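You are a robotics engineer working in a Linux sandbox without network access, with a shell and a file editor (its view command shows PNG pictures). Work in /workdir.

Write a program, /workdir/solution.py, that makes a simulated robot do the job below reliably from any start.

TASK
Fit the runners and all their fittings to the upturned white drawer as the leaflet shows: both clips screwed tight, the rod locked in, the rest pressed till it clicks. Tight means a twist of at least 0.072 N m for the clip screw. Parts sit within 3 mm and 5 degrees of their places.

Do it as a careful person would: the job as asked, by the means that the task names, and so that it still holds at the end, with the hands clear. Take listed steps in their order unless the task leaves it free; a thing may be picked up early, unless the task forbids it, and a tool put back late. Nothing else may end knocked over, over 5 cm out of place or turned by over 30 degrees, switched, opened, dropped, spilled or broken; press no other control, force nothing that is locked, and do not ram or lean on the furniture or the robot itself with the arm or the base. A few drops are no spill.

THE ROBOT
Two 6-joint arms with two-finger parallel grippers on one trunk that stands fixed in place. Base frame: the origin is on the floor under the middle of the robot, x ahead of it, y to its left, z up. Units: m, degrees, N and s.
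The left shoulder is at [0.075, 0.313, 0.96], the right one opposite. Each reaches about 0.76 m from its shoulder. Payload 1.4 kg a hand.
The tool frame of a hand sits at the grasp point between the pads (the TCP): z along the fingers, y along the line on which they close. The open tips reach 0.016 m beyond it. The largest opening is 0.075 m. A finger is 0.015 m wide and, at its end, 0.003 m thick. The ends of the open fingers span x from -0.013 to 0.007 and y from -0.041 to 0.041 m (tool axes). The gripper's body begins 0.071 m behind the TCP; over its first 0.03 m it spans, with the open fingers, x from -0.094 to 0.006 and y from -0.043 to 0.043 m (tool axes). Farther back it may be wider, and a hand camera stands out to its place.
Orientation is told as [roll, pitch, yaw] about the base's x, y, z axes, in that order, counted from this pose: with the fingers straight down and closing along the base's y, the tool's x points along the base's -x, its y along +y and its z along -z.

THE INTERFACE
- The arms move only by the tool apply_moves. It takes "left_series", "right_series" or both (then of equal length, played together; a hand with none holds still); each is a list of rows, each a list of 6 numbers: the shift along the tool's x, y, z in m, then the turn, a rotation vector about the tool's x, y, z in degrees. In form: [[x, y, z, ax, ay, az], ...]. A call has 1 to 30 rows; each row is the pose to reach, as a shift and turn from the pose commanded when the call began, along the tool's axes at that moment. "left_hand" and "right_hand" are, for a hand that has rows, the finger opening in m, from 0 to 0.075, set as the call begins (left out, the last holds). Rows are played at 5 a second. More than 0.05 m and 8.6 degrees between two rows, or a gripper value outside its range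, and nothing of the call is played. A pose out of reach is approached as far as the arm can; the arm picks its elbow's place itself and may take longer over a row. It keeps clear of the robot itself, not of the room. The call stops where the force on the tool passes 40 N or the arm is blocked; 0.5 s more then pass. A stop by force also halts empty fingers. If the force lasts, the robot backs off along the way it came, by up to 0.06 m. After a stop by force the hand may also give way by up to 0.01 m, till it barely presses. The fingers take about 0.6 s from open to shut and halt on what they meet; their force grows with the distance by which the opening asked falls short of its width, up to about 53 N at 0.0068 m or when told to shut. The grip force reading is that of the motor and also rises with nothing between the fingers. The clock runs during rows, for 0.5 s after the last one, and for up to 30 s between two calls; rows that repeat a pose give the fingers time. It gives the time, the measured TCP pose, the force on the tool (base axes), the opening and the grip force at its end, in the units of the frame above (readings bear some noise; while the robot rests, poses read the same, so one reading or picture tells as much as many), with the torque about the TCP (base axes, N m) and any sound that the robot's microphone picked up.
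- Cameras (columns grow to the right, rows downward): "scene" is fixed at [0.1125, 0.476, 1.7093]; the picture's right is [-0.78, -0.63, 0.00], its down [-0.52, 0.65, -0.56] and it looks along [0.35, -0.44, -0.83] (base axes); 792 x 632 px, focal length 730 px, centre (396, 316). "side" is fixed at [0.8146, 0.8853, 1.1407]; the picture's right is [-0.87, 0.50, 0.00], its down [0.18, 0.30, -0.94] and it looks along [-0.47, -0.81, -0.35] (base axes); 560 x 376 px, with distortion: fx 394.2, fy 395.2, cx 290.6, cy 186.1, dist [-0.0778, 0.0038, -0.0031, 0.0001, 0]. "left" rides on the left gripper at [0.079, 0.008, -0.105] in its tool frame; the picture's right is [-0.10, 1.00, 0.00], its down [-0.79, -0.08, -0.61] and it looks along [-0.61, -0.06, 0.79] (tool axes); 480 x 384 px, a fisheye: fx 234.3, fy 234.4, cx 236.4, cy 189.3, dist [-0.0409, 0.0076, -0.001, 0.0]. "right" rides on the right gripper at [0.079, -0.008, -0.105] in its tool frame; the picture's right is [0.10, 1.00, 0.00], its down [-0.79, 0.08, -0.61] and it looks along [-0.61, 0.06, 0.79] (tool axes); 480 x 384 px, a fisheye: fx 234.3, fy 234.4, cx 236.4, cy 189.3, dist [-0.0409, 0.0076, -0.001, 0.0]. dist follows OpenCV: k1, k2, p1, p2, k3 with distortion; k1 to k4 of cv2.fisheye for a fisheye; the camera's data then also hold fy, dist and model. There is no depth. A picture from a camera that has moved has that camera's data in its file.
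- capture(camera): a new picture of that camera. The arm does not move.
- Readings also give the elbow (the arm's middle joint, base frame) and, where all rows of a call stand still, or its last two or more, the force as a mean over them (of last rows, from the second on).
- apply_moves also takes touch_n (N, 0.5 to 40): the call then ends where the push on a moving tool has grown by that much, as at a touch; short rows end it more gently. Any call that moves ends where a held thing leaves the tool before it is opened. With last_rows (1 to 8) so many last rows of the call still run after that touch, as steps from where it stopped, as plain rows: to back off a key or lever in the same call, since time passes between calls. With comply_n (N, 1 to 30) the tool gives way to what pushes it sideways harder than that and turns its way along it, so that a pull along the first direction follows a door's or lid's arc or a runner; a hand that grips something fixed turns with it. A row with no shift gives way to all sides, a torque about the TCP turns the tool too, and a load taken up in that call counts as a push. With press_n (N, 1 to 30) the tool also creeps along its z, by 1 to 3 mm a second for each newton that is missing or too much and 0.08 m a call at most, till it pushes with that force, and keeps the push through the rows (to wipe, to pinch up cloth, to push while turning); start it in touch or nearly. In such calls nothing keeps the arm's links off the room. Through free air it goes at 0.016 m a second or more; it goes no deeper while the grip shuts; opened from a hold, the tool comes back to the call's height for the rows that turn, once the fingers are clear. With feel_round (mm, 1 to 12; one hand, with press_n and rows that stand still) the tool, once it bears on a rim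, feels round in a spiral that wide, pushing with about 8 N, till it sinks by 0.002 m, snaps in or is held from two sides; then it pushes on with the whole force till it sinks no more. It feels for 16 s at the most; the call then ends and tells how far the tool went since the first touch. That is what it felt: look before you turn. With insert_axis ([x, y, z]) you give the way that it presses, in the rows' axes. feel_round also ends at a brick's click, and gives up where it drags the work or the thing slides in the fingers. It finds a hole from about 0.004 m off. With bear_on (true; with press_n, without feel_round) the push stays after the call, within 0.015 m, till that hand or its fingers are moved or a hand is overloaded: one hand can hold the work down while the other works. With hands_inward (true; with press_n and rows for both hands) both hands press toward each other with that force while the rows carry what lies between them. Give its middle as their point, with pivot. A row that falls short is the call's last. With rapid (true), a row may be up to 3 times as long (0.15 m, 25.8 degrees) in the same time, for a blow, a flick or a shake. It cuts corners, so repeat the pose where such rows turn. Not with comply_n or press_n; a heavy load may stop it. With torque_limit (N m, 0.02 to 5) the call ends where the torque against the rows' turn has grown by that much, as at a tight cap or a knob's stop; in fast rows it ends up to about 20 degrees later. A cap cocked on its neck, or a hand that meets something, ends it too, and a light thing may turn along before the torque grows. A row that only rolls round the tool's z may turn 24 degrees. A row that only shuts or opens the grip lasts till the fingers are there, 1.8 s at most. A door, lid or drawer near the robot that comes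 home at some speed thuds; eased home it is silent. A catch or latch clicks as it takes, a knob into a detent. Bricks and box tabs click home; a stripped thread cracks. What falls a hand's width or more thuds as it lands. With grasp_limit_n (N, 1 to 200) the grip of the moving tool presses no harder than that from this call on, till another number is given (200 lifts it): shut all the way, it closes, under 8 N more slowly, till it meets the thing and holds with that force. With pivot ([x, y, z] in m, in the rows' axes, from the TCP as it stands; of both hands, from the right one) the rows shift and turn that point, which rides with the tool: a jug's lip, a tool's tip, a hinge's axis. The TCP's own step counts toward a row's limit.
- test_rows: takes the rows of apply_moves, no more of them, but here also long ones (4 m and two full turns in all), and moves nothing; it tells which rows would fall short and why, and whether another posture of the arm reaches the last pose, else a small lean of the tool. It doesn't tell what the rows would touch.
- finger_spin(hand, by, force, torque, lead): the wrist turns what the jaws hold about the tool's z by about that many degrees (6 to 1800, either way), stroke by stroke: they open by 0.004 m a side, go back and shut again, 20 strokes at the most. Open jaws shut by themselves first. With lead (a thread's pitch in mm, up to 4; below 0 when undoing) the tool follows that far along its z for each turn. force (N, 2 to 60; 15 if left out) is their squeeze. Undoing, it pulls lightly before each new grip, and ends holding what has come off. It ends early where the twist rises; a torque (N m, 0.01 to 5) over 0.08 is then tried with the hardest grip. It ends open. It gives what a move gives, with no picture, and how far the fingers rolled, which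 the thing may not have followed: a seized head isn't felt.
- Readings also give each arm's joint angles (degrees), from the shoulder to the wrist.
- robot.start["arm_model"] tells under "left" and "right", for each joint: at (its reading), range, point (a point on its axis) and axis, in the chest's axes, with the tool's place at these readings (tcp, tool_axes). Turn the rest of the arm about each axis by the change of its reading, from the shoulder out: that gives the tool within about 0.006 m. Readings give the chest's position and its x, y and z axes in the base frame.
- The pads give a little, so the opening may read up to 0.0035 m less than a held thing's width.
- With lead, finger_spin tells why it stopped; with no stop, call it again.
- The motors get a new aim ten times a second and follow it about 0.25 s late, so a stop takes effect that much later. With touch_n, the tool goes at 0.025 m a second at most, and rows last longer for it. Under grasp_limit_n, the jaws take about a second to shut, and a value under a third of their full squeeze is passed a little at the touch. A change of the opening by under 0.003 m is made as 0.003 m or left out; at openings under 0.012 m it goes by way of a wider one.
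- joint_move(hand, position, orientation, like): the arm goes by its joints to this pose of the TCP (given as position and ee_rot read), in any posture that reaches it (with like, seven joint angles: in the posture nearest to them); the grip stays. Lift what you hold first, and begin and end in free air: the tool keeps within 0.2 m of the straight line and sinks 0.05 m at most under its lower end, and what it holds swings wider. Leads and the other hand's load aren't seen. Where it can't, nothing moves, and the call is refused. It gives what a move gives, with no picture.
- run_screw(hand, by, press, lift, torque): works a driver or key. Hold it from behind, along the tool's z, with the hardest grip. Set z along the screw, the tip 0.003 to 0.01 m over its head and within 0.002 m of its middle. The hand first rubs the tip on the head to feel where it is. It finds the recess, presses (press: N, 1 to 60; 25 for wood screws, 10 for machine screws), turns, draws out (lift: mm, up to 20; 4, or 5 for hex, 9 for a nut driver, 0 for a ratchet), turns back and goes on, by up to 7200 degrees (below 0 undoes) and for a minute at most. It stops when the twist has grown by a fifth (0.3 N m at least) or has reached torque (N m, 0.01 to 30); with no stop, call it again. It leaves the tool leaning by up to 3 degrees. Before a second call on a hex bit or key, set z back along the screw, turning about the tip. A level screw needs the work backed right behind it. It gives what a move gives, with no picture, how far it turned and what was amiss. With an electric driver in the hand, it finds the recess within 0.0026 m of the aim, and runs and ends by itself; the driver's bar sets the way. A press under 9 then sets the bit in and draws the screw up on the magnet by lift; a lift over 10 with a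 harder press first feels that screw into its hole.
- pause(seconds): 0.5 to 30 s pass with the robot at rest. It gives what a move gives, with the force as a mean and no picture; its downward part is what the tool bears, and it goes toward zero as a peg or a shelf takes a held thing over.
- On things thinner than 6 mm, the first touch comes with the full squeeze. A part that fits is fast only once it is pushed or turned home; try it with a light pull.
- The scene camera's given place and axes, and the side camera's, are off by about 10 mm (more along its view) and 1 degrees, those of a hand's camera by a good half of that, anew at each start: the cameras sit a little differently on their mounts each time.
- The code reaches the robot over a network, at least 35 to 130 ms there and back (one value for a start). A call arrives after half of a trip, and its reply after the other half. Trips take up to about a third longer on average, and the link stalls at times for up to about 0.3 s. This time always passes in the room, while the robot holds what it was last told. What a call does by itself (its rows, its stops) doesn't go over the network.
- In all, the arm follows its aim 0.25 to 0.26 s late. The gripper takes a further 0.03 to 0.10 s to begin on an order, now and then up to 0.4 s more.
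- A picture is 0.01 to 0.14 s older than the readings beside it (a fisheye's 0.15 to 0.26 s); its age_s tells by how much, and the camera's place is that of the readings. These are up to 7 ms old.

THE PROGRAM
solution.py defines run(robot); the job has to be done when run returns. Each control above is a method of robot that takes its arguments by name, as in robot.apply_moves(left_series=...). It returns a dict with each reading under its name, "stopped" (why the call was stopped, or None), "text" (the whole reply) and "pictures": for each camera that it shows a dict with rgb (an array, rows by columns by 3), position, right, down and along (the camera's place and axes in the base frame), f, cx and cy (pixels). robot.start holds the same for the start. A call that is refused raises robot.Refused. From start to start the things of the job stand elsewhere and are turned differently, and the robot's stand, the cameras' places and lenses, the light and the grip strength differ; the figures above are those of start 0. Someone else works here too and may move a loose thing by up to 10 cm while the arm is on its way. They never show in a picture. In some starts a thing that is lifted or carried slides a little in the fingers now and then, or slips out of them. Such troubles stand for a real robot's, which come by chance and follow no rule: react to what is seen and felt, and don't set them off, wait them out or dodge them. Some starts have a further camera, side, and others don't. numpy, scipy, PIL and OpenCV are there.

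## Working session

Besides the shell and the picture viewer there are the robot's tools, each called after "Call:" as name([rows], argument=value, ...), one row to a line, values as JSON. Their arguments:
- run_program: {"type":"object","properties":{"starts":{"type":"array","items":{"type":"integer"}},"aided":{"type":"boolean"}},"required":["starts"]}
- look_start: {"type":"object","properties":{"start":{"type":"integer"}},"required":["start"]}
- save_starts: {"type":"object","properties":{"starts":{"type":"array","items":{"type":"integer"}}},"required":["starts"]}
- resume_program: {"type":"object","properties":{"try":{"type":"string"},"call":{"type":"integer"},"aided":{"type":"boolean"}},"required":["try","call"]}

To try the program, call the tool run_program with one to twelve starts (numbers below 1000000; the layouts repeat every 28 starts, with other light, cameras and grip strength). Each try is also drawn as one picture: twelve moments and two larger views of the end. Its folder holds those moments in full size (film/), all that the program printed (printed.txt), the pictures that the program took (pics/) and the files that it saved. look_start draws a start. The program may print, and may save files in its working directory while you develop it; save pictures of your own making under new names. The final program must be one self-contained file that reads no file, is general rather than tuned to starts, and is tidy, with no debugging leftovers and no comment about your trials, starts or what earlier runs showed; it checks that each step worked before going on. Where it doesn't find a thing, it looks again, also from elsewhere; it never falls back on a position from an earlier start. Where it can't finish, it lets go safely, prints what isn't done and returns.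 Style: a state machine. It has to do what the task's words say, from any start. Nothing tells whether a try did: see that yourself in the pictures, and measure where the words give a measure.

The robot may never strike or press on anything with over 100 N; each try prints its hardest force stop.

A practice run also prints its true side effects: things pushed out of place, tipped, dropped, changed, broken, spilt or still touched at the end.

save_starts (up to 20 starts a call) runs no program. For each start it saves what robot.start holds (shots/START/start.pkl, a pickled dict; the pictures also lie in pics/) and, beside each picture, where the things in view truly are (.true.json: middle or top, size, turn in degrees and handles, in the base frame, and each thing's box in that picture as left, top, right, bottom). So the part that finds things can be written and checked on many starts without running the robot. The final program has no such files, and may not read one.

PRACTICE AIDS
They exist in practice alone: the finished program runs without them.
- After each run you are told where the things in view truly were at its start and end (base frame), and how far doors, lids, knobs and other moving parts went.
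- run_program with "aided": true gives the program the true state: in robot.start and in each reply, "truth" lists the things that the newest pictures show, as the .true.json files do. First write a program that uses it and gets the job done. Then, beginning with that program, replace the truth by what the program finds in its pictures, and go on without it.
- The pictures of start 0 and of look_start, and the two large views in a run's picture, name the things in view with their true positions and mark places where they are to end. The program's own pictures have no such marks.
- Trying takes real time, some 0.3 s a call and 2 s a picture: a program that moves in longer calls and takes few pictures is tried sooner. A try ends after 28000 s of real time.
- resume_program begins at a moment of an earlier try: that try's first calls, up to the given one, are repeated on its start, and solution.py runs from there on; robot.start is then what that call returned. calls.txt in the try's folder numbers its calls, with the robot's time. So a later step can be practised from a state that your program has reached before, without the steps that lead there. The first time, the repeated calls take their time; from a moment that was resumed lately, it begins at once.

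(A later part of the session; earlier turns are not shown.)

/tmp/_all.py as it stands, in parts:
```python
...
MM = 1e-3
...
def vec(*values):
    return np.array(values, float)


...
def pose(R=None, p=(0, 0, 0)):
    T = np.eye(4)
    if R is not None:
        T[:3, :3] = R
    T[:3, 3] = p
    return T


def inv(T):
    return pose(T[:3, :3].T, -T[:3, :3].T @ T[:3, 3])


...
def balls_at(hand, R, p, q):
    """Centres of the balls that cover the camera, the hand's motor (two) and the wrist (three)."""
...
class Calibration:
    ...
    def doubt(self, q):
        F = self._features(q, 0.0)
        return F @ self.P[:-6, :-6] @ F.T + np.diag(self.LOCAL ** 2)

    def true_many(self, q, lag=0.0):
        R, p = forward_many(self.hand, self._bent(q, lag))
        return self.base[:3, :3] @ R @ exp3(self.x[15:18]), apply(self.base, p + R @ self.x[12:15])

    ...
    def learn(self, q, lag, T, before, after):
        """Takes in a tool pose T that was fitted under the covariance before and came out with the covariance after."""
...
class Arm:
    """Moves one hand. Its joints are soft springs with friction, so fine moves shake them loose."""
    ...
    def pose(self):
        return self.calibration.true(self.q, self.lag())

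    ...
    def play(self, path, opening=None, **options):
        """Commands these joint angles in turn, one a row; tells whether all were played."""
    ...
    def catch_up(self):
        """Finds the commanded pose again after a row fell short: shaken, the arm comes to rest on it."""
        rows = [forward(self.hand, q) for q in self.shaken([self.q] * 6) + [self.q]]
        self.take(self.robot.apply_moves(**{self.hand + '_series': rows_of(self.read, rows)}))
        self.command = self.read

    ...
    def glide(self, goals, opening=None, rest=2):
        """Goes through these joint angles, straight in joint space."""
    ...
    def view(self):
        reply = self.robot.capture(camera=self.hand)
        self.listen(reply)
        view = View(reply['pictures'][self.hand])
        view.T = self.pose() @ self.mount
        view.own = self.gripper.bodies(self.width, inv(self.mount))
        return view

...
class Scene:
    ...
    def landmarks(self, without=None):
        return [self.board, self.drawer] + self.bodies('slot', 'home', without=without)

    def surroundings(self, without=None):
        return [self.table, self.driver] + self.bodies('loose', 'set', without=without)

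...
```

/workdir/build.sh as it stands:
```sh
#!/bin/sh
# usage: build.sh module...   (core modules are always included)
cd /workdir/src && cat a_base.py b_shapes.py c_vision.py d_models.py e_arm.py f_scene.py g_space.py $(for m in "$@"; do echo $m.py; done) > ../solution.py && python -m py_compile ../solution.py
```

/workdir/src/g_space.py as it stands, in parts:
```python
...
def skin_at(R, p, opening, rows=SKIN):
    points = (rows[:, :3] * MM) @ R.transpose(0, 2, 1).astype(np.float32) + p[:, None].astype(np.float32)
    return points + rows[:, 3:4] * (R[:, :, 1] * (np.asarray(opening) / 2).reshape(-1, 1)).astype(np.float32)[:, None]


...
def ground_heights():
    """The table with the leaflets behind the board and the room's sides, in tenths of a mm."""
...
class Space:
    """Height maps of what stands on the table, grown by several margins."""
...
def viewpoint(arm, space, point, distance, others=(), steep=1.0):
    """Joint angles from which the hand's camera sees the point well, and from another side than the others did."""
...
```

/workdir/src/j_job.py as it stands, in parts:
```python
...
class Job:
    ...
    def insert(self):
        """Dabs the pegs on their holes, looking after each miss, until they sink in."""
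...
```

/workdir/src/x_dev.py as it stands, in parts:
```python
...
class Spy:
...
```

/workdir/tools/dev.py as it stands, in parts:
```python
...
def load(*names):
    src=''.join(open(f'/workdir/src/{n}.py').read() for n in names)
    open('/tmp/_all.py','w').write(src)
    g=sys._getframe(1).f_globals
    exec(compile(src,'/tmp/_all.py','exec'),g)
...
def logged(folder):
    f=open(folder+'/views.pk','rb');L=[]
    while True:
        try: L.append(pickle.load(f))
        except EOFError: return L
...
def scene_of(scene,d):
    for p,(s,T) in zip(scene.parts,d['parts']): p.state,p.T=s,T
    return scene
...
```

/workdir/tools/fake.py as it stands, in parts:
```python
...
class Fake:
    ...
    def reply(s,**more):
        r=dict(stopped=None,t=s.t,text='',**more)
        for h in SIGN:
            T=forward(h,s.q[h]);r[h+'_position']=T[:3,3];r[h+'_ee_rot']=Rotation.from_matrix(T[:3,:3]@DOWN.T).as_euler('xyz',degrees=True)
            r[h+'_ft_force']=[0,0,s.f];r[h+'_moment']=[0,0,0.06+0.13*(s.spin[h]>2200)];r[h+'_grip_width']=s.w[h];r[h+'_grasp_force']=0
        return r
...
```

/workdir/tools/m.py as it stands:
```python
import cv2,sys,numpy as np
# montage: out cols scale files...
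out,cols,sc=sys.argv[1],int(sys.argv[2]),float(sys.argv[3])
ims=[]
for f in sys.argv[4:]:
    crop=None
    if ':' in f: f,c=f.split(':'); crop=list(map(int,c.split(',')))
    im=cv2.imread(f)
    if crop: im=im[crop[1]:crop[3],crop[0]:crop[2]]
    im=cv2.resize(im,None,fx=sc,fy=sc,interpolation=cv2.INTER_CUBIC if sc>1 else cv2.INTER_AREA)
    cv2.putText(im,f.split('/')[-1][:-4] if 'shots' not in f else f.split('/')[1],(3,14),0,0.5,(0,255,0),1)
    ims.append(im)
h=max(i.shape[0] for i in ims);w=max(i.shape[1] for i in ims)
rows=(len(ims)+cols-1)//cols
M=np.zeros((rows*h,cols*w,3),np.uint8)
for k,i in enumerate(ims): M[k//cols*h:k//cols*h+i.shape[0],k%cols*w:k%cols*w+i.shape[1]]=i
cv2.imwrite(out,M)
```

```bash
cd /workdir && head -60 runs/018_start66/log.txt | cut -c1-330; ls runs/018_start66 runs/018_start66/film; sed -n 1,12p runs/018_start66/calls.txt | cut -c1-200
```

```text
    0 board [457.0 -77.0 720.0]
    0 go 1 0
    6   view 1 #3 0.63 [5.8 -2.4 0.5 1.6 2.7 1.4]
    6 go 1 0
   10   view 2 #5 0.7 [3.2 -4.6 1.0 0.2 0.4 -0.2]
   10 go 1 0
   12   view 3 #7 0.57 [-1.4 -0.6 2.1 -0.2 -0.1 -0.0]
   12 go 1 0
   15   view 4 #9 0.6 [-0.5 -1.1 -0.1 0.1 -0.1 -0.1]
   15 go 1 0
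   17   view 5 #11 0.58 [0.1 1.0 -0.9 -0.4 0.0 0.4]
   17 go 4 0
   22   view 6 #13 0.65 [-0.1 -1.0 0.8 -0.1 -0.1 -0.0]
   22 missing (right wheel right buffer right lock)
   22 go 4 0
   26   view 7 #15 0.69 [0.1 -1.3 0.9 -0.2 0.1 -0.1]
   26 go 4 0
   34   view 8 #18 0.68 [-2.9 -2.6 0.8 -0.1 0.1 -0.0]
   34 sighting ((right wheel 0.64) (right buffer 0.51)) 0.06 tilt 90/90 ERR[-0.3 -0.4 -0.1]
   34 spot [-187.3 -144.4 7.0] -4.6 right wheel
   34 go 5 0
   38   view 9 #20 0.84 [-1.0 0.6 -0.7 0.2 0.2 0.0]
   38 go 1 0
   #21 t=40 apply_moves {'stopped': 'stopped in row 5 (right hand): the arm was blocked; the commanded pose is now the measured one', 'stopped in row 5 (right hand)': 'the arm was blocked; the commanded pose is now the measured one'}
   40 TROUBLE survey Trouble() (survey identify inspect look_at go)
   48   view 10 #25 0.61 [0.5 -1.1 0.8 0.1 -0.4 -0.5]
   48 go 1 0
   50   view 11 #27 0.77 [-0.1 -0.9 0.1 0.1 0.0 -0.2]
   50 go 1 0
   52   view 12 #29 0.68 [0.3 1.1 0.2 0.0 -0.1 0.2]
   52 go 1 0
   55   view 13 #31 0.69 [0.3 -0.1 0.6 0.0 -0.2 0.1]
   55 go 1 0
   57   view 14 #33 0.4 [-0.3 2.8 0.9 0.4 -0.1 0.2]
   57 go 4 0
   61   view 15 #35 0.68 [0.4 0.9 0.2 0.1 -0.1 0.3]
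   61 missing (right buffer right lock)
   61 go 3 0
   67   view 16 #37 0.73 [-2.0 0.2 -0.1 0.1 0.1 0.1]
   67 go 1 0
   70   view 17 #39 0.76 [-1.3 -0.5 -1.1 0.2 0.1 0.3]
   70 sighting ((right buffer 0.72)) 0.07 tilt 90/91 ERR[0.8 0.6 -0.0]
   70 spot [-64.4 -443.7 7.0] -4 right buffer
   70 go 4 0
   73   view 18 #41 0.96 [0.8 -1.2 1.0 -0.1 -0.1 -0.2]
   73 go 1 0
   76   view 19 #43 0.76 [-0.1 0.9 -0.8 0.1 -0.1 0.2]
   76 sighting ((right lock 0.74)) 0.08 tilt 35
   76 spot [190.8 -376.3 7.0] -0.6 right lock
   76 go 1 0
   82   view 20 #46 0.71 [1.0 -8.6 1.2 0.8 -2.2 0.2]
   82 go 1 0
   85   view 21 #48 0.69 [1.2 -0.8 -1.4 0.1 -0.6 -0.4]
   85 go 1 0
   88   view 22 #50 0.59 [0.7 2.2 2.6 0.4 -0.0 0.4]
   88 go 1 0
   90   view 23 #52 0.69 [0.7 0.1 1.1 -0.2 -0.7 -0.1]
   90 go 3 0
   93   view 24 #54 0.69 [-0.7 -0.8 -1.9 0.1 0.1 -0.2]
   93 go 2 0
runs/018_start66:
calls.txt
film
film.png
log.txt
pics
printed.txt
solution.py
views.pk

runs/018_start66/film:
00_0s.png
01_26s.png
02_67s.png
03_93s.png
04_127s.png
05_160s.png
06_226s.png
07_285s.png
08_358s.png
09_446s.png
10_612s.png
11_704s.png
1 3.7 s apply_moves
2 6.2 s apply_moves
3 6.3 s capture
4 9.5 s apply_moves
5 9.6 s capture
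6 11.8 s apply_moves
7 11.9 s capture
8 14.6 s apply_moves
9 14.6 s capture
10 17.4 s apply_moves
11 17.4 s capture
12 21.6 s apply_moves
```

```bash
cd /workdir && grep -h "#[0-9]* t=" runs/018_start*/log.txt | cut -c1-420 | grep -v "'heard'" | head -30; cat runs/018_start66/printed.txt | head -30 | cut -c1-400
```

```text
   #167 t=410 apply_moves {'stopped': 'stopped in row 15 (right hand): the held thing left the tool; the commanded pose is now the measured one', 'stopped in row 15 (right hand)': 'the held thing left the tool; the commanded pose is now the measured one'}
   #177 t=438 apply_moves {'stopped': 'stopped in row 19 (right hand): the held thing left the tool; the commanded pose is now the measured one', 'stopped in row 19 (right hand)': 'the held thing left the tool; the commanded pose is now the measured one'}
   #52 t=108 apply_moves {'stopped': 'stopped in row 9 (right hand): the force on the tool passed its limit at 40 N (the readings are from after the stop); the commanded pose is now the measured one', 'stopped in row 9 (right hand)': 'the force on the tool passed its limit at 40 N (the readings are from after the stop); the commanded pose is now the measured one'}
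   #251 t=568 apply_moves {'stopped': 'stopped in row 5 (right hand): the force on the tool passed its limit at 40 N (the readings are from after the stop); the commanded pose is now the measured one', 'stopped in row 5 (right hand)': 'the force on the tool passed its limit at 40 N (the readings are from after the stop); the commanded pose is now the measured one'}
   #286 t=631 apply_moves {'stopped': 'stopped in row 12 (right hand): the force on the tool passed its limit at 40 N (the readings are from after the stop); the commanded pose is now the measured one', 'stopped in row 12 (right hand)': 'the force on the tool passed its limit at 40 N (the readings are from after the stop); the commanded pose is now the measured one'}
   #420 t=866 apply_moves {'left hand out of reach, approached as far as the arm can': "row 18 (row 18: the arm would meet the robot's body; short by 0.015 m and 1.0 degrees)"}
   #21 t=40 apply_moves {'stopped': 'stopped in row 5 (right hand): the arm was blocked; the commanded pose is now the measured one', 'stopped in row 5 (right hand)': 'the arm was blocked; the commanded pose is now the measured one'}
   #61 t=110 apply_moves {'stopped': 'stopped in row 4 (left hand): the force on the tool passed its limit at 40 N (the readings are from after the stop); the commanded pose is now the measured one', 'stopped in row 4 (left hand)': 'the force on the tool passed its limit at 40 N (the readings are from after the stop); the commanded pose is now the measured one'}
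   #275 t=545 apply_moves {'stopped': 'stopped in row 3 (left hand): the force on the tool passed its limit at 40 N (the readings are from after the stop); the commanded pose is now the measured one', 'stopped in row 3 (left hand)': 'the force on the tool passed its limit at 40 N (the readings are from after the stop); the commanded pose is now the measured one'}
   #292 t=588 apply_moves {'stopped': 'stopped in row 15 (left hand): the force on the tool passed its limit at 40 N (the readings are from after the stop); the commanded pose is now the measured one', 'stopped in row 15 (left hand)': 'the force on the tool passed its limit at 40 N (the readings are from after the stop); the commanded pose is now the measured one'}
left: ['left clip', 'left damper', 'left buffer', 'left bearing', 'left lock'] troubles 4 sim 704 calls 340 real 817 cpu 41 apply_
```

```bash
cd /workdir && python tools/m.py v/a.png 2 1 runs/018_start66/film/02_67s.png start0/pics/000_side.png && python -c "
import cv2;print(cv2.imread('v/a.png').shape)"
```

```text
(400, 1280, 3)
```

View /workdir/v/a.png

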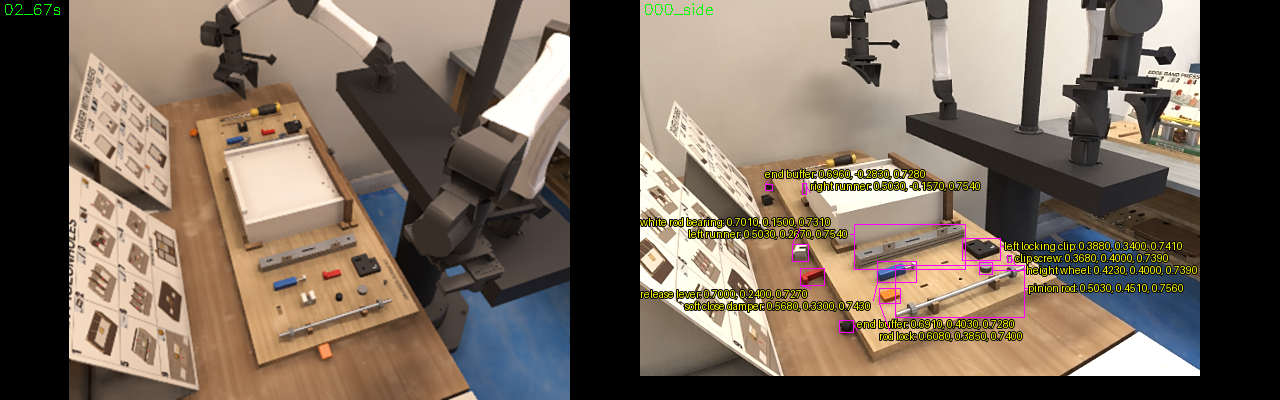

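```bash
cd /workdir && sed -n 60,80p runs/018_start66/log.txt | cut -c1-160; grep -n -B6 "#275\|#292" runs/018_start66/log.txt | cut -c1-160
```

```text
   93 go 2 0
   97   view 25 #56 0.79 [2.5 0.6 -0.4 -0.1 -0.1 0.3]
   97 missing (left lock)
   97 go 4 0
  104   view 26 #58 0.59 [1.4 -0.1 0.0 0.0 -0.2 0.1]
  104 go 1 0
  108   view 27 #60 0.71 [-3.0 0.7 1.3 0.1 -0.1 -0.3]
  108 sighting ((left lock 0.69)) 0.02 tilt 21/8 ERR[-0.7 -1.9 2.3]
  108 go 1 0
   #61 t=110 apply_moves {'stopped': 'stopped in row 4 (left hand): the force on the tool passed its limit at 40 N (the readings are from after the stop); the c
  110 TROUBLE survey Trouble() (survey identify inspect look_at go)
  114 go 1 0
  120   view 28 #66 0.67 [-0.2 0.9 0.1 0.0 -0.0 0.1]
  120 go 1 0
  122   view 29 #68 0.77 [0.7 0.1 0.2 0.0 -0.1 0.0]
  122 go 1 0
  125   view 30 #70 0.7 [-0.2 1.4 0.0 0.1 -0.0 0.2]
  125 go 1 0
  127   view 31 #72 0.69 [-0.0 -1.1 0.2 -0.1 -0.0 0.1]
  127 go 2 0
  130   view 32 #74 0.5 [-0.9 2.5 -0.1 0.2 0.1 0.2]
305-  543 spot [31.7 27.3 92.0] 0.2 left clip
306-  543 == left clip loose 11 #274 [32.4 25.2 92.4] tilt 8
307-  543 GIVE UP left clip
308-  543 == left runner slot 0 #274 [0.0 212.0 33.8] tilt 0
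309-  543 take 0.5 w26 o40 lean20c cz0.0 tip [2.4 0.0 17.1] c [0.0 1.0 0.0] 
310-  543 go 3 0
311:   #275 t=545 apply_moves {'stopped': 'stopped in row 3 (left hand): the force on the tool passed its limit at 40 N (the readings are from after the stop); 
--
327-  583 == left runner slot 4 #289 [-0.1 211.5 33.7] tilt 0
328-  583 take 4.9 w26 o40 lean30c cz0.0 tip [3.0 0.0 17.6] c [0.0 1.0 0.0] 
329-  583 go 1 0
330-  585   view 105 #291 0.61 [0.4 1.7 -0.4 -0.1 0.1 0.1]
331-  585 cover 1.204e+04 1.198e+04
332-  585 hover 0.54 True [-0.0 -0.1 0.1 0.0 -0.0 -0.1] tilt 0/0 ERR[-0.1 0.5 -0.2]
333:   #292 t=588 apply_moves {'stopped': 'stopped in row 15 (left hand): the force on the tool passed its limit at 40 N (the readings are from after the stop);
```

```bash
cd /workdir && export OMP_NUM_THREADS=1 && cat > /tmp/t.py <<'E'
import sys;sys.path.insert(0,'/workdir/tools')
from dev import *
load('a_base','b_shapes','c_vision','d_models','e_arm','f_scene','g_space','i_find','h_grasp')
L=logged('runs/018_start66')
for n in (9,26,27):
    d=L[n-1];print(n,d['hand'],np.degrees(d['q']).round(0),d['tool'][:3,3]*1e3,'z',d['tool'][:3,2].round(2),'x',d['tool'][:3,0].round(2),'eye',d['T'][:3,3]*1e3)
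    print([ (i,s,(T[:3,3]*1e3).round(0)) for i,(s,T) in enumerate(d['parts']) if s=='loose'])
E
python /tmp/t.py; ls runs/018_start66/pics | head -5; python - <<'E'
import json,glob
for f in sorted(glob.glob('/workdir/runs/018_start66/pics/*.json'))[:3]: print(f,open(f).read()[:600])
E
```

```text
9 right [-47.  50.  86.  46. -12.  55.] [ -67.5192 -465.2635   38.6478] z [ 0.08  0.23 -0.97] x [0.18 0.95 0.24] eye [ -69.8385 -409.1131  155.2476]
[(5, 'loose', array([-187., -144.,   11.]))]
26 left [  4.  62.  62.  50. -28.   8.] [ 68.7456 487.0252  52.6867] z [ 0.09  0.48 -0.87] x [-1.    0.04 -0.08] eye [-20.0895 444.1198 145.5287]
[(13, 'loose', array([ -68., -445.,    8.])), (18, 'loose', array([ 188., -377.,    9.]))]
27 left [ 24.  65.  55.  76.   2. -95.] [ 27.2413 497.9986  42.9664] z [-0.2  -0.12 -0.97] x [ 0.47 -0.88  0.01] eye [ 79.8379 437.717  152.2912]
[(13, 'loose', array([ -68., -445.,    8.])), (18, 'loose', array([ 188., -377.,    9.]))]
000_left.json
000_left.png
000_right.json
000_right.png
000_scene.json
/workdir/runs/018_start66/pics/000_left.json {"position": [0.1888, 0.4597, 1.0983], "right": [0.0871, 0.9962, 0.0094], "down": [0.789, -0.0748, 0.6099], "along": [0.6083, -0.0456, -0.7924], "f": 234.3, "cx": 236.4, "cy": 189.3, "fy": 234.4, "dist": [-0.0409, 0.0076, -0.001, 0.0], "model": "fisheye", "age_s": 0.222}
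/workdir/runs/018_start66/pics/000_right.json {"position": [0.2206, -0.1602, 1.1041], "right": [-0.101, 0.9949, 0.0006], "down": [0.7685, 0.0776, 0.6351], "along": [0.6319, 0.0646, -0.7724], "f": 234.3, "cx": 236.4, "cy": 189.3, "fy": 234.4, "dist": [-0.0409, 0.0076, -0.001, 0.0], "model": "fisheye", "age_s": 0.209}
/workdir/runs/018_start66/pics/000_scene.json {"position": [0.6389, 0.7345, 1.5471], "right": [-0.9438, 0.3305, 0.0], "down": [0.2336, 0.6671, -0.7074], "along": [-0.2338, -0.6676, -0.7068], "f": 677.1, "cx": 396.0, "cy": 316.0, "age_s": 0.033}
```

```bash
cd /workdir && export OMP_NUM_THREADS=1 && cat >> tools/dev.py <<'E'
def arm_of(folder,n,L=None):
    """An Arm calibrated by the logged views up to number n, standing where it took that view."""
    g=sys._getframe(1).f_globals;L=L or logged(folder);d=L[n-1];hand=d['hand']
    A=g['Arm'].__new__(g['Arm']);A.hand,A.side,A.gripper,A.mount,A.q=hand,g['SIGN'][hand],g['Gripper'](hand),d['mount'],d['q']
    first=[e for e in L if e['hand']==hand][0];board=g['forward'](hand,first['q'])@g['inv'](first['tool'])
    A.calibration=c=g['Calibration'](hand,g['pose'](None,g['apply'](g['forward'](hand,first['q']),(0,0,0))-first['tool'][:3,3]))
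    for e in L[:n]:
        if e['hand']==hand and e['score']>0.4: B=4*c.doubt(e['q']);c.learn(e['q'],0.0,e['tool'],B,np.linalg.inv(np.linalg.inv(B)+g['stiffness'](0.0004,0.1)))
    A.opening=A.width=0.075;A.bias=np.zeros(6);A.command=A.read=g['forward'](hand,A.q);A.rest=g['solve'](hand,g['pose'](g['DOWN'],(0.27,0.42*A.side,0.97)))
    return A
E
cat > /tmp/t.py <<'E'
import sys;sys.path.insert(0,'/workdir/tools')
from dev import *
load('a_base','b_shapes','c_vision','d_models','e_arm','f_scene','g_space','i_find','h_grasp')
F='runs/018_start66';L=logged(F);G=ground_heights()
for n,place,oth in ((27,None,(26,27)),(9,vec(-64,-444,7)*MM,(9,))):
    A=arm_of(F,n,L);S=scene_of(Scene(),L[n-1]);sp=Space(G,S.landmarks()+S.surroundings()[1:])
    if place is None:
        place=[T for s,T in L[-1]['parts'] if s=='loose' and T[1,3]>0.4][0][:3,3]
    print('place',place*1e3)
    q=viewpoint(A,sp,place,0.15,[L[k-1]['T'][:3,3] for k in oth]);print(np.degrees(A.q).round(0),np.degrees(q).round(0))
    path=np.linspace(A.q,q,9);R,p=A.calibration.true_many(path);B=balls_at(A.hand,R,p,path)
    for i in range(9): print((p[i]*1e3).round(0),(skin_at(R[i:i+1],p[i:i+1],0.075)[0][:,2].min()*1e3).round(0),'cam',(B[i,0]*1e3).round(0),'mot',(B[i,1]*1e3).round(0),'wr',(B[i,3]*1e3).round(0),(B[i,5]*1e3).round(0))
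E
python /tmp/t.py
```

```text
place [ 42.4414 442.7813   7.1335]
[ 24.  65.  55.  76.   2. -95.] [  7.  51.  81.  63. -27. -96.]
[ 28. 498.  42.] 22.0 cam [ 86. 432. 157.] mot [ 30. 551. 148.] wr [ 41. 558. 203.] [ 57. 565. 275.]
[ 24. 490.  40.] 20.0 cam [ 80. 415. 150.] mot [ 30. 536. 149.] wr [ 43. 540. 204.] [ 59. 546. 276.]
[ 19. 483.  39.] 19.0 cam [ 74. 399. 142.] mot [ 29. 522. 150.] wr [ 44. 521. 205.] [ 60. 527. 277.]
[ 14. 476.  38.] 18.0 cam [ 67. 383. 136.] mot [ 28. 508. 152.] wr [ 43. 503. 206.] [ 60. 508. 278.]
[  9. 470.  38.] 18.0 cam [ 59. 369. 129.] mot [ 26. 494. 153.] wr [ 42. 485. 207.] [ 58. 490. 279.]
[  4. 464.  39.] 19.0 cam [ 50. 355. 122.] mot [ 24. 480. 155.] wr [ 39. 467. 207.] [ 56. 471. 279.]
[ -1. 459.  40.] 20.0 cam [ 40. 343. 116.] mot [ 20. 467. 157.] wr [ 36. 450. 208.] [ 52. 453. 280.]
[ -6. 454.  42.] 22.0 cam [ 30. 332. 110.] mot [ 16. 453. 158.] wr [ 31. 433. 209.] [ 47. 435. 281.]
[-11. 449.  45.] 25.0 cam [ 19. 322. 105.] mot [ 11. 440. 161.] wr [ 25. 416. 209.] [ 42. 418. 281.]
place [ -64. -444.    7.]
[-47.  50.  86.  46. -12.  55.] [-35.  57.  71.  54.  15.  87.]
[ -67. -465.   39.] 26.0 cam [ -69. -406.  171.] mot [ -83. -531.  135.] wr [ -88. -544.  190.] [ -83. -551.  264.]
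[ -61. -468.   36.] 24.0 cam [ -54. -404.  166.] mot [ -75. -530.  136.] wr [ -77. -540.  191.] [ -72. -547.  265.]
[ -55. -470.   34.] 21.0 cam [ -39. -402.  160.] mot [ -66. -528.  137.] wr [ -65. -536.  193.] [ -60. -542.  266.]
[ -49. -474.   32.] 18.0 cam [ -24. -400.  154.] mot [ -57. -526.  138.] wr [ -54. -532.  194.] [ -49. -537.  268.]
[ -42. -477.   31.] 16.0 cam [ -10. -398.  148.] mot [ -48. -524.  139.] wr [ -43. -527.  195.] [ -38. -532.  269.]
[ -35. -480.   30.] 14.0 cam [   4. -397.  141.] mot [ -39. -521.  141.] wr [ -32. -521.  197.] [ -27. -526.  270.]
[ -29. -483.   29.] 13.0 cam [  18. -396.  134.] mot [ -30. -518.  143.] wr [ -21. -515.  198.] [ -16. -520.  272.]
[ -22. -486.   29.] 13.0 cam [  31. -395.  128.] mot [ -21. -514.  145.] wr [ -11. -509.  200.] [  -6. -513.  273.]
[ -14. -490.   30.] 14.0 cam [  44. -394.  121.] mot [ -12. -510.  147.] wr [  -0. -502.  201.] [   5. -506.  275.]
```

```bash
cd /workdir && cat > src/x_e1.py <<'E'
def run(robot):
    r=Spy(robot);a=Arm(r,'left',pose(None,(0.457,-0.077,0.72)))
    print(np.degrees(a.q).round(1),a.read[:3,3])
    q0=np.radians([24,65,55,76,2,-95.]);q1=np.radians([7,51,81,63,-27,-96.])
    a.catch_up();q0=a.q.copy()
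    for s in np.linspace(0,1,9)[1:]:
        ok=a.play([q0+(q1-q0)*s]);print(round(s,2),ok,a.force,np.degrees(a.q-q0-(q1-q0)*s).round(1),(a.read[:3,3]*1e3).round(0))
        if not ok: print(a.reply['text'][:600]);break
    a.glide([q0]);print(a.reply['stopped'])
    a.glide([q1]);print(a.reply['stopped'],[ (k,v) for k,v in a.reply.items() if 'lean' in k])
E
sh build.sh x_dev x_e1
```

```text
(no output)
```

Call:
resume_program(try="018_start66", call=60)

```text
start 66: the program ran to its end; ended at 122 s after 11 calls; force stops 0; side effects: none; picture: runs/021_start66/film.png
truly, at the start (base frame, m): left locking clip middle [0.338, 0.22, 0.741], turned -90.0 degrees; right locking clip middle [0.338, -0.35, 0.741], turned -90.0 degrees; pinion rod middle [0.453, 0.33, 0.756], turned 0.0 degrees; clip screw middle [0.318, 0.28, 0.739], turned -90.0 degrees; release lever middle [0.422, 0.22, 0.743], turned -90.0 degrees; height wheel middle [0.373, 0.28, 0.739], turned -90.0 degrees; left runner middle [0.453, 0.147, 0.754], turned -90.0 degrees; end buffer middle [0.428, 0.28, 0.741], turned -90.0 degrees; soft close damper middle [0.519, 0.21, 0.743], turned -90.0 degrees; white rod bearing middle [0.493, 0.265, 0.746], turned -90.0 degrees; rod lock middle [0.496, 0.379, 0.727], turned -1.0 degrees; clip screw middle [0.318, -0.41, 0.739], turned -90.0 degrees; release lever middle [0.422, -0.35, 0.743], turned -90.0 degrees; height wheel middle [0.265, -0.209, 0.731], turned -72.0 degrees; right runner middle [0.453, -0.277, 0.754], turned -90.0 degrees; end buffer middle [0.388, -0.51, 0.728], turned 17.0 degrees
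truly, at the end (base frame, m): left locking clip middle [0.338, 0.22, 0.741], turned -90.0 degrees; right locking clip middle [0.338, -0.35, 0.741], turned -90.0 degrees; pinion rod middle [0.453, 0.33, 0.756], turned 0.0 degrees; clip screw middle [0.318, 0.28, 0.739], turned -90.0 degrees; release lever middle [0.422, 0.22, 0.743], turned -90.0 degrees; height wheel middle [0.373, 0.28, 0.739], turned -90.0 degrees; left runner middle [0.453, 0.147, 0.754], turned -90.0 degrees; end buffer middle [0.428, 0.28, 0.741], turned -90.0 degrees; soft close damper middle [0.519, 0.21, 0.743], turned -90.0 degrees; white rod bearing middle [0.493, 0.265, 0.746], turned -90.0 degrees; rod lock middle [0.496, 0.379, 0.727], turned -1.0 degrees; release lever middle [0.422, -0.35, 0.743], turned -90.0 degrees; height wheel middle [0.265, -0.209, 0.731], turned -72.0 degrees; right runner middle [0.453, -0.277, 0.754], turned -90.0 degrees; end buffer middle [0.388, -0.51, 0.728], turned 17.0 degrees; soft close damper middle [0.518, -0.34, 0.743], turned -90.0 degrees
[ 23.7  65.2  54.8  76.1   2.  -94.6] [0.48 0.43 0.77]
0.12 True [ 8.3  3.3 -1.8] [ 0.3  1.7 -0.6  1.   1.   0.2] [469. 419. 753.]
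0.25 True [ 8.9  3.6 -1.7] [ 0.5  1.6 -0.9  1.   1.3  0.3] [466. 413. 754.]
0.38 True [ 9.6  2.4 -2.1] [ 0.2  1.8 -1.1  1.2  1.2  0.4] [461. 405. 754.]
0.5 True [ 8.7  2.1 -1.6] [ 0.3  1.4 -0.5  1.   1.2  0.4] [455. 400. 756.]
0.62 True [ 8.   1.7 -2.6] [ 0.3  1.6 -0.9  1.1  1.3  0.5] [452. 395. 757.]
0.75 True [ 7.8  1.2 -3.4] [ 0.2  1.3 -0.6  1.   1.4  0.5] [446. 389. 760.]
0.88 True [ 7.6  2.4 -2.9] [ 0.2  1.5 -0.9  1.1  1.1  0.5] [442. 386. 762.]
1.0 True [ 7.1 -0.5 -1.8] [ 0.4  1.4 -0.8  1.2  1.6  0.6] [437. 381. 766.]
None
None []
```

```bash
cd /workdir && grep -v " go \|view " runs/018_start83/log.txt | sed -n '/== .*runner/,$p' | cut -c1-170 | head -150
```

```text
   87 == left runner slot 0 #46 [0.0 212.0 33.8] tilt 0
   87 take 0.5 w26 o40 lean20c cz0.0 tip [2.4 0.0 17.1] c [0.0 1.0 0.0] 
   96 cover 9146 9122
   96 hover 0.4 True [-0.1 0.0 -0.1 0.1 0.1 -0.2] tilt 0/0 ERR[-0.1 -0.0 -0.4]
  108 reach [-1.5 0.4 -0.9]
  110 shut 0.0255 0.026 54.9
  110 held 0.45 0.45 212 [-0.5 0.0 0.1 -0.2 -0.1 -0.2] tilt 0/0 ERR[0.4 0.1 -0.3]
  113 leave (True lean20c cz-0.0 [5.0 114.0 85.0] tilt 0)
  115 held 0.56 0.56 214 [-0.4 0.1 0.5 -0.2 -0.4 0.2] tilt 2/2 ERR[-0.1 -0.2 -0.3]
  127 reach [-3.2 -2.6 4.4]
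  127 held 0.37 0.62 223 [1.5 0.0 0.2 -0.1 5.3 0.2] tilt 6/6 ERR[0.3 0.5 -0.4]
  130 peck [0.0 0.0 0.0] [-2.4 -2.2 12.7 -0.4 -0.0 -0.6] TRUE([2.0 112.0 115.0] -90 6)
  130 held 0.29 0.29 229 [-0.2 -0.1 -0.3 0.3 0.3 0.0] tilt 1/6 ERR[0.8 -0.5 -0.6]
  140 reach [-1.7 -2.4 2.0]
  142 peck [0.0 0.0 0.0] [-2.1 -2.4 6.2 -0.5 0.2 -0.6] TRUE([2.0 112.0 107.0] -91 0)
  142 held 0.62 0.62 223 [0.1 0.2 0.5 -0.5 -0.4 0.2] tilt 0/0 ERR[0.9 -0.0 -0.8]
  152 reach [-1.0 -1.1 -2.9]
  155 peck [0.0 0.0 0.0] [-1.2 -1.9 5.7 -0.5 -0.0 -0.2] TRUE([3.0 113.0 107.0] -90 0)
  155 held 0.6 0.6 223 [-0.2 0.1 0.2 -0.2 -0.0 0.1] tilt 0/0 ERR[0.7 0.1 -0.7]
  165 reach [-1.6 0.5 -2.5]
  168 peck [0.0 0.0 0.0] [-1.8 0.7 5.7 -0.1 0.3 0.0] TRUE([3.0 114.0 107.0] -90 0)
  168 held 0.64 0.64 218 [-0.4 -0.0 0.3 -0.0 -0.4 -0.0] tilt 0/0 ERR[0.2 0.3 -0.7]
  177 reach [-1.8 1.8 -2.0]
  180 peck [0.0 0.0 0.0] [-2.1 1.0 5.7 0.2 0.4 -0.0] TRUE([2.0 115.0 107.0] -90 0)
  180 held 0.66 0.66 219 [-0.3 -0.0 0.3 0.0 -0.6 -0.0] tilt 0/0 ERR[0.7 -0.2 -0.7]
  190 reach [-1.8 1.4 -2.5]
  193 peck [0.2 0.0 0.0] [-2.2 -0.2 5.3 0.2 0.2 -0.1] TRUE([3.0 114.0 107.0] -90 0)
  193 held 0.66 0.66 213 [-0.3 -0.0 0.3 0.0 -0.3 -0.0] tilt 0/0 ERR[0.1 0.4 -0.7]
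  202 reach [-2.6 0.8 -2.3]
  205 peck [0.2 0.0 0.0] [-2.1 1.3 6.1 0.2 0.3 0.0] TRUE([2.0 114.0 107.0] -90 0)
  205 held 0.68 0.68 215 [-0.2 -0.0 0.0 -0.0 -0.2 0.1] tilt 0/0 ERR[0.8 0.1 -0.3]
  215 reach [-2.2 0.4 -2.4]
  218 peck [0.2 0.0 0.0] [-1.4 1.4 6.2 -0.1 0.4 0.1] TRUE([3.0 115.0 108.0] -90 0)
  218 held 0.65 0.65 219 [-0.0 0.0 -0.0 0.0 -0.1 -0.0] tilt 0/0 ERR[0.7 -0.1 -1.1]
  227 reach [-2.6 -0.3 -2.1]
  230 peck [0.2 0.0 0.0] [-2.1 0.3 5.8 -0.0 0.3 -0.1] TRUE([3.0 115.0 107.0] -90 0)
  230 held 0.66 0.66 218 [0.1 0.0 -0.1 -0.0 -0.1 0.0] tilt 0/0 ERR[0.1 -0.2 -0.2]
  240 reach [-2.5 0.0 -2.0]
  243 peck [0.2 0.0 0.0] [-2.1 0.7 5.6 -0.0 0.5 -0.1] TRUE([3.0 115.0 107.0] -90 0)
  243 held 0.63 0.63 218 [-0.3 -0.0 0.3 0.0 -0.6 0.0] tilt 0/0 ERR[-0.1 -0.2 -0.7]
  252 reach [-1.2 0.0 -2.6]
  257 peck [0.2 0.0 0.0] [-0.0 0.2 0.5 0.0 0.3 0.1] TRUE([5.0 114.0 102.0] -90 0)
  260 push 14 [-1.9 0.0 -0.6 -0.2 0.1 0.1] [-0.6 0.7 9.7] () TRUE([5.0 114.0 102.0] -90 0)
  263 push 20 [-3.6 0.1 -2.2 -0.5 0.3 -0.1] [-2.1 0.7 15.0] () TRUE([5.0 114.0 102.0] -90 1)
   #116 t=266 apply_moves {'heard': 'snap'}
  266 push 25 [-4.3 0.1 -4.3 -0.1 0.9 -0.2] [0.9 0.0 18.4] (snap) TRUE([5.0 114.0 101.0] -90 0)
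  273 check 0.64 [0.0 -0.3 0.0 -0.1 -0.0 0.0] (snap) TRUE([5.0 114.0 101.0] -90 0)
  273 == left damper slot 0 #120 [65.5 275.0 22.9] tilt 0
  273 take 0.0 w16 o30 lean10c cz0.0 tip [-6.6 0.0 3.8] c [0.0 1.0 0.0] 
  276 cover 1913 1759
  276 hover 0.58 True [-0.2 -0.1 -0.4 0.1 0.5 -0.2] tilt 0/0 ERR[-0.6 -0.0 -0.4]
  288 reach [2.0 0.5 0.4]
  290 shut 0.015 0.016 55.7
  290 held 0.44 0.44 148 [0.2 0.0 0.0 0.0 0.2 -0.1] tilt 1/0 ERR[-0.7 -0.2 -0.5]
  292 leave (True lean10c cz0.0 [11.0 114.0 107.0] tilt 0)
  295 held 0.4 0.4 136 [-0.3 0.1 0.2 0.1 -0.2 0.4] tilt 1/1 ERR[0.3 0.6 -0.4]
  300 reach [-0.3 -0.2 -1.3]
  303 peck [0.0 0.0 0.0] [-0.4 0.5 1.3 -0.1 0.2 0.1] TRUE([0.0 114.0 113.0] -90 0)
  306 push 13 [-0.8 0.1 -0.2 -0.3 -0.0 0.0] [-0.6 0.0 11.2] () TRUE([0.0 114.0 113.0] -90 1)
   #134 t=309 apply_moves {'heard': 'snap'}
  309 push 18 [-1.0 0.0 -2.0 -0.2 0.2 0.1] [0.7 -0.6 15.5] (snap) TRUE([0.0 114.0 112.0] -90 0)
  316 check 0.59 [0.1 0.5 -0.8 -0.1 0.4 1.2] (snap) TRUE([0.0 114.0 112.0] -90 0)
  316 == left buffer slot 0 #138 [-25.0 345.0 21.5] tilt 0
  316 take 0.6 w16 o30 lean10c cz0.0 tip [1.7 0.0 2.9] c [0.0 1.0 0.0] 
  320 cover 546 418
  320 hover 0.87 True [0.0 -0.2 0.0 -0.1 0.1 0.0] tilt 0/0 ERR[0.0 -0.2 0.5]
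  332 reach [-0.0 0.2 -0.4]
  333 shut 0.0127 0.01552 55.1
  333 held 0.61 0.61 20 [-0.9 0.0 0.0 -0.0 -0.2 -0.0] tilt 0/0 ERR[0.2 -1.0 -0.3]
  336 leave (True lean10c cz-0.0 [-95.0 114.0 107.0] tilt 0)
  340 held 0.57 0.57 21 [0.1 -0.1 0.1 -0.0 -0.2 0.0] tilt 1/1 ERR[0.2 -0.1 0.0]
  348 reach [0.2 -0.3 0.6]
  351 peck [0.0 0.0 0.0] [-1.0 0.1 6.7 -0.2 -0.0 -0.1] TRUE([-97.0 114.0 117.0] 15 1)
  351 held 0.7 0.7 22 [0.1 -0.1 0.3 0.0 -0.1 0.0] tilt 0/1 ERR[0.6 -0.0 0.1]
  354 reach [-0.3 -0.4 0.7]
  357 peck [0.0 0.0 0.0] [-1.0 1.2 6.4 0.2 0.2 0.1] TRUE([-97.0 114.0 117.0] 15 1)
  357 held 0.71 0.71 23 [-0.2 -0.1 0.2 -0.0 -0.3 0.0] tilt 0/1 ERR[0.7 0.4 0.3]
  360 reach [0.3 -0.5 0.8]
  363 peck [0.2 0.0 0.0] [-0.4 -0.6 1.5 -0.2 0.1 0.1] TRUE([-95.0 114.0 112.0] 15 1)
  366 push 13 [-1.3 -0.4 0.3 -0.4 -0.1 -0.0] [-1.7 0.5 11.0] () TRUE([-95.0 114.0 112.0] 15 1)
   #159 t=369 apply_moves {'heard': 'snap'}
  369 push 18 [-1.6 -0.1 -1.1 -0.2 0.1 0.0] [-1.2 1.1 14.4] (snap) TRUE([-95.0 114.0 111.0] 15 1)
  376 check 0.93 [0.5 -0.2 -0.2 0.6 -0.0 0.1] (snap) TRUE([-95.0 113.0 111.0] 15 0)
  376 == left bearing loose 0 #163 [-163.8 446.1 13.9] tilt 90
  376 take 8.1 w27 o41 lean0f cz0.0 tip [1.0 -7.6 7.9] c [-0.0 -0.0 -1.0] 
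  382 cover 1509 1348
  382 hover 0.71 True [0.3 -1.9 -1.3 -0.6 -0.3 0.6] tilt 90/90 ERR[-0.5 -0.7 1.7]
  394 reach [-1.2 -1.4 -0.2]
  396 shut 0.027 0.02742 55.1
  396 held 0.37 0.37 102 [0.1 0.1 0.1 0.1 -0.7 0.1] tilt 90/90 ERR[0.2 -1.0 1.6]
  398 leave (False lean0f cz0.0 [-39.2 230.0 28.8] tilt 90)
  402 held 0.53 0.53 130 [-0.5 0.0 0.3 -0.2 -0.2 0.2] tilt 90/90 ERR[-0.7 -1.1 0.8]
  410 laid [-30.3 229.9 30.1] TRUE([-30.0 231.0 29.0] -180 90)
  413 sighting ((left bearing 0.25)) 0.02 tilt 0/90 ERR[13.0 0.8 6.4]
  413 == left bearing lost 1 #179 [-163.5 444.3 12.7] tilt 90
  421 sighting ((left bearing 0.83)) 0.08 tilt 91/90 ERR[-0.7 0.3 -0.1]
  421 == left bearing loose 2 #183 [-52.7 225.3 28.9] tilt 91
  421 take 2.7 w28 o42 lean31f cz-0.0 tip [0.0 -1.0 19.3] c [1.0 0.0 0.0] 
  425 cover 1179 1179
  425 hover 0.84 True [-0.1 0.1 0.6 0.0 -0.1 -0.4] tilt 91/90 ERR[-0.7 0.3 0.5]
  436 reach [-0.6 -0.2 -1.8]
  438 shut 0.0267 0.0276 54.9
  438 held 0.73 0.73 89 [0.1 -0.1 -0.2 0.0 0.5 -0.0] tilt 91/90 ERR[-0.8 0.6 0.7]
  441 leave (True lean60c cz0.0 [99.0 114.0 107.0] tilt 0)
  446 held 0.62 0.62 89 [-0.2 -0.2 -0.0 0.0 -0.5 -0.3] tilt 2/2 ERR[0.1 1.7 0.4]
  458 reach [-1.7 -0.8 -2.1]
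  460 peck [0.0 0.0 0.0] [-0.7 -0.4 6.3 -0.2 0.1 0.1] TRUE([98.0 112.0 121.0] 90 1)
  460 held 0.64 0.64 88 [0.5 -0.1 -0.3 0.1 0.4 -0.1] tilt 1/1 ERR[-0.1 2.3 -0.2]
  470 reach [-0.1 0.9 -1.4]
  473 peck [0.0 0.0 0.0] [0.0 0.6 5.9 -0.3 -0.2 0.1] TRUE([100.0 112.0 121.0] 90 1)
  473 held 0.48 0.48 88 [0.1 0.0 -0.2 0.1 0.1 -0.0] tilt 0/1 ERR[-0.6 2.6 -0.3]
  483 reach [2.0 -1.1 1.8]
  485 peck [0.0 -0.5 0.0] [0.1 0.6 5.9 -0.0 -0.1 0.1] TRUE([99.0 112.0 121.0] 90 1)
  485 held 0.57 0.57 90 [0.1 -0.0 -0.1 0.1 0.1 -0.1] tilt 0/1 ERR[-0.6 2.4 -0.2]
  489 reach [0.7 -0.4 -0.0]
  492 peck [0.0 -0.8 0.0] [-0.1 -0.4 6.1 -0.1 -0.3 -0.1] TRUE([99.0 111.0 121.0] 90 1)
  492 held 0.51 0.51 90 [0.1 -0.0 -0.1 0.0 0.1 -0.1] tilt 0/1 ERR[-0.1 3.0 -0.2]
  495 reach [-0.5 0.7 -1.0]
  498 peck [0.0 -1.0 0.0] [0.2 -1.0 6.1 -0.1 -0.2 -0.1] TRUE([100.0 111.0 121.0] 90 2)
  498 held 0.53 0.53 90 [0.1 -0.0 -0.1 0.0 0.1 -0.1] tilt 0/2 ERR[-0.8 2.8 -0.2]
  507 reach [1.1 -0.3 2.4]
  510 peck [-0.2 -1.5 0.0] [-1.8 -2.2 6.0 0.0 -0.0 0.1] TRUE([97.0 109.0 121.0] 90 1)
  510 held 0.55 0.55 89 [0.1 -0.0 -0.1 0.1 0.0 -0.1] tilt 0/1 ERR[-0.0 2.8 -0.2]
  517 reach [-0.8 -0.4 -0.6]
  519 peck [-0.2 -1.2 0.0] [-1.0 -2.4 6.0 -0.5 -0.4 -0.0] TRUE([99.0 110.0 121.0] 90 2)
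  519 held 0.59 0.59 87 [0.1 0.0 -0.0 -0.0 -0.0 0.0] tilt 1/2 ERR[-0.7 2.3 -0.3]
  530 reach [0.2 -0.8 0.4]
  532 peck [0.0 -1.2 0.0] [-0.2 -0.9 5.9 -0.3 -0.3 0.1] TRUE([99.0 110.0 121.0] 90 2)
  532 held 0.57 0.57 88 [0.0 -0.0 -0.1 -0.0 0.0 -0.0] tilt 0/2 ERR[-0.5 3.0 -0.2]
  539 reach [-0.8 -0.4 -0.1]
  542 peck [0.0 1.5 0.0] [-0.5 2.8 1.4 0.6 0.0 -0.1] TRUE([99.0 114.0 116.0] 90 1)
  545 push 13 [-0.8 4.0 -2.3 0.9 0.5 0.3] [-0.2 -0.4 11.6] () TRUE([99.0 114.0 116.0] 90 1)
  548 push 18 [-1.8 4.6 -4.0 1.1 0.3 0.0] [-2.6 -0.2 15.1] () TRUE([99.0 114.0 116.0] 90 1)
   #234 t=551 apply_moves {'heard': 'snap'}
  551 push 23 [-2.1 4.7 -6.2 1.3 0.9 0.4] [1.2 -0.7 18.6] (snap) TRUE([99.0 114.0 115.0] 90 1)
  558 check 0.55 [-0.1 0.2 1.3 0.2 0.8 0.1] (snap) TRUE([99.0 114.0 115.0] 90 0)
  558 == left lock slot 0 #238 [105.0 330.0 19.8] tilt 0
  558 take 0.5 w28 o42 lean0f cz0.0 tip [0.0 -1.0 1.6] c [1.0 0.0 0.0] 
  566 cover 1267 1187
  566 hover 0.69 True [0.0 0.0 -0.2 -0.2 0.0 -0.1] tilt 0/0 ERR[0.0 0.0 -0.4]
  577 reach [-0.8 -0.0 0.1]
  579 shut 0.027 0.028 54.8
  579 held 0.61 0.61 73 [-0.1 -0.0 0.0 0.1 -0.5 -0.1] tilt 0/0 ERR[-0.5 0.1 -0.4]
  582 leave (True lean0f cz0.0 [99.0 114.0 129.0] tilt 0)
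  589 held 0.56 0.56 77 [0.1 -0.1 0.1 0.1 -0.3 -0.1] tilt 1/1 ERR[-0.5 0.3 -0.4]
  600 reach [0.4 0.2 -2.1]
  602 peck [0.0 0.0 0.0] [-0.2 0.2 1.0 -0.0 -0.2 0.2] TRUE([99.0 114.0 132.0] 90 1)
   #255 t=605 apply_moves {'heard': 'snap'}
  605 push 13 [-0.5 -0.8 -2.1 -0.3 0.1 0.1] [-6.2 3.3 8.5] (snap) TRUE([99.0 114.0 131.0] 90 1)
  612 check 0.71 [-0.1 -0.3 -0.9 -0.1 -0.2 -0.1] (snap) TRUE([99.0 114.0 131.0] 90 0)
```

```bash
cd /workdir && cat src/x_fric2.py; ls runs; for d in runs/00[3-9]_* runs/01[0-3]_*; do echo $d $(wc -l < $d/printed.txt) $(ls $d | tr '\n' ' '); done
```

```text
import os
def run(robot):
    S=Simple(robot);rng=np.random.default_rng(1);out=[]
    b=np.radians([0.35,1.2,0.9,0.7,0.55,0.6])*vec(1,-1,1,-1,1,1)
    V={'none':[0,0],'fast12':[a*(-1)**i for i,a in enumerate(np.linspace(2.2,1.4,12))],'fast12lo':[a*(-1)**i for i,a in enumerate(np.linspace(2,1,12))],'fast20':[a*(-1)**i for i,a in enumerate(np.linspace(2.2,1,20))],
       'fast8':[a*(-1)**i for i,a in enumerate(np.linspace(2.2,1.2,8))],
       'slow6':[a*(-1)**i for i,a in enumerate(np.linspace(1.5,0.7,6)) for _ in(0,1)],'slow12':[a*(-1)**i for i,a in enumerate(np.linspace(1.5,0.6,12)) for _ in(0,1)],
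       'flat12':[1.5*(-1)**i for i in range(12)]}
    for h,T in(('left',pose(DOWN,[0.42,0.2,0.9])),('right',pose(turn(EY,-15)@turn(EZ,60)@DOWN,[0.33,-0.3,0.88]))):
        S.joint(h,T);q=solve(h,T)[0]
        for name,A in list(V.items())[int(os.getcwd().split('start')[1])%8:][:1]:
            E=[]
            for k in range(8):
                S.joint(h,forward(h,q+np.radians(rng.choice([-2.5,2.5],6))*vec(1,0.8,0.8,1,1,1)))
                r=S.play(h,[blend(S.cmd[h],T,0.5),T]+[forward(h,q+b*a) for a in A]+[T])
                R=read_pose(h,r);E.append(np.r_[np.degrees(solve(h,R)[0]-q),(R-T)[:3,3]*1e3])
            E=np.array(E);out.append(f'{h} {name} mean {E.mean(0).round(2)} sd {E.std(0).round(2)}'.replace('\n',''))
        S.joint(h,pose(DOWN,[0.25,0.45*SIGN[h],0.95]))
    open('out.txt','w').write('\n'.join(out)+'\n')
003_start15
004_start0
005_start15
005_start20
006_start20
007_start16
008_start10
009_start10
010_start10
010_start16
011_start16
012_start1
012_start2
012_start3
012_start4
012_start5
012_start6
012_start7
013_start10
013_start38
014_start10
014_start122
014_start150
014_start38
014_start66
014_start94
015_start196
015_start197
015_start198
015_start199
015_start200
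015_start201
015_start202
015_start203
015_start204
015_start205
015_start206
015_start207
016_start196
017_start53
017_start55
017_start66
017_start83
018_start53
018_start55
018_start66
018_start83
019_start55
020_start66
021_start66
runs/003_start15 pics
runs/004_start0 70 calls.txt film film.png pics printed.txt solution.py
runs/005_start15 9 calls.txt film film.png log.pkl pics printed.txt solution.py
runs/005_start20 9 calls.txt film film.png log.pkl pics printed.txt solution.py
runs/006_start20 0 calls.txt film film.png log.pkl pics printed.txt solution.py
runs/007_start16 0 calls.txt film film.png log.pkl pics printed.txt solution.py
runs/008_start10 5 calls.txt film film.png log.pkl pics printed.txt solution.py
runs/009_start10 0 calls.txt film film.png log.pkl pics printed.txt solution.py
runs/010_start10 0 calls.txt film film.png log.pkl pics printed.txt solution.py
runs/010_start16 16 calls.txt film film.png pics printed.txt solution.py
runs/011_start16 15 calls.txt film film.png pics printed.txt solution.py
runs/012_start1 0 calls.txt film film.png out.txt pics printed.txt solution.py
runs/012_start2 0 calls.txt film film.png out.txt pics printed.txt solution.py
runs/012_start3 0 calls.txt film film.png out.txt pics printed.txt solution.py
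runs/012_start4 0 calls.txt film film.png out.txt pics printed.txt solution.py
runs/012_start5 0 calls.txt film film.png out.txt pics printed.txt solution.py
runs/012_start6 0 calls.txt film film.png out.txt pics printed.txt solution.py
runs/012_start7 0 calls.txt film film.png out.txt pics printed.txt solution.py
runs/013_start10 0 calls.txt film film.png log.txt pics printed.txt solution.py
runs/013_start38 0 calls.txt film film.png log.txt pics printed.txt solution.pybash: runs/003_start15/printed.txt: No such file or directory
```

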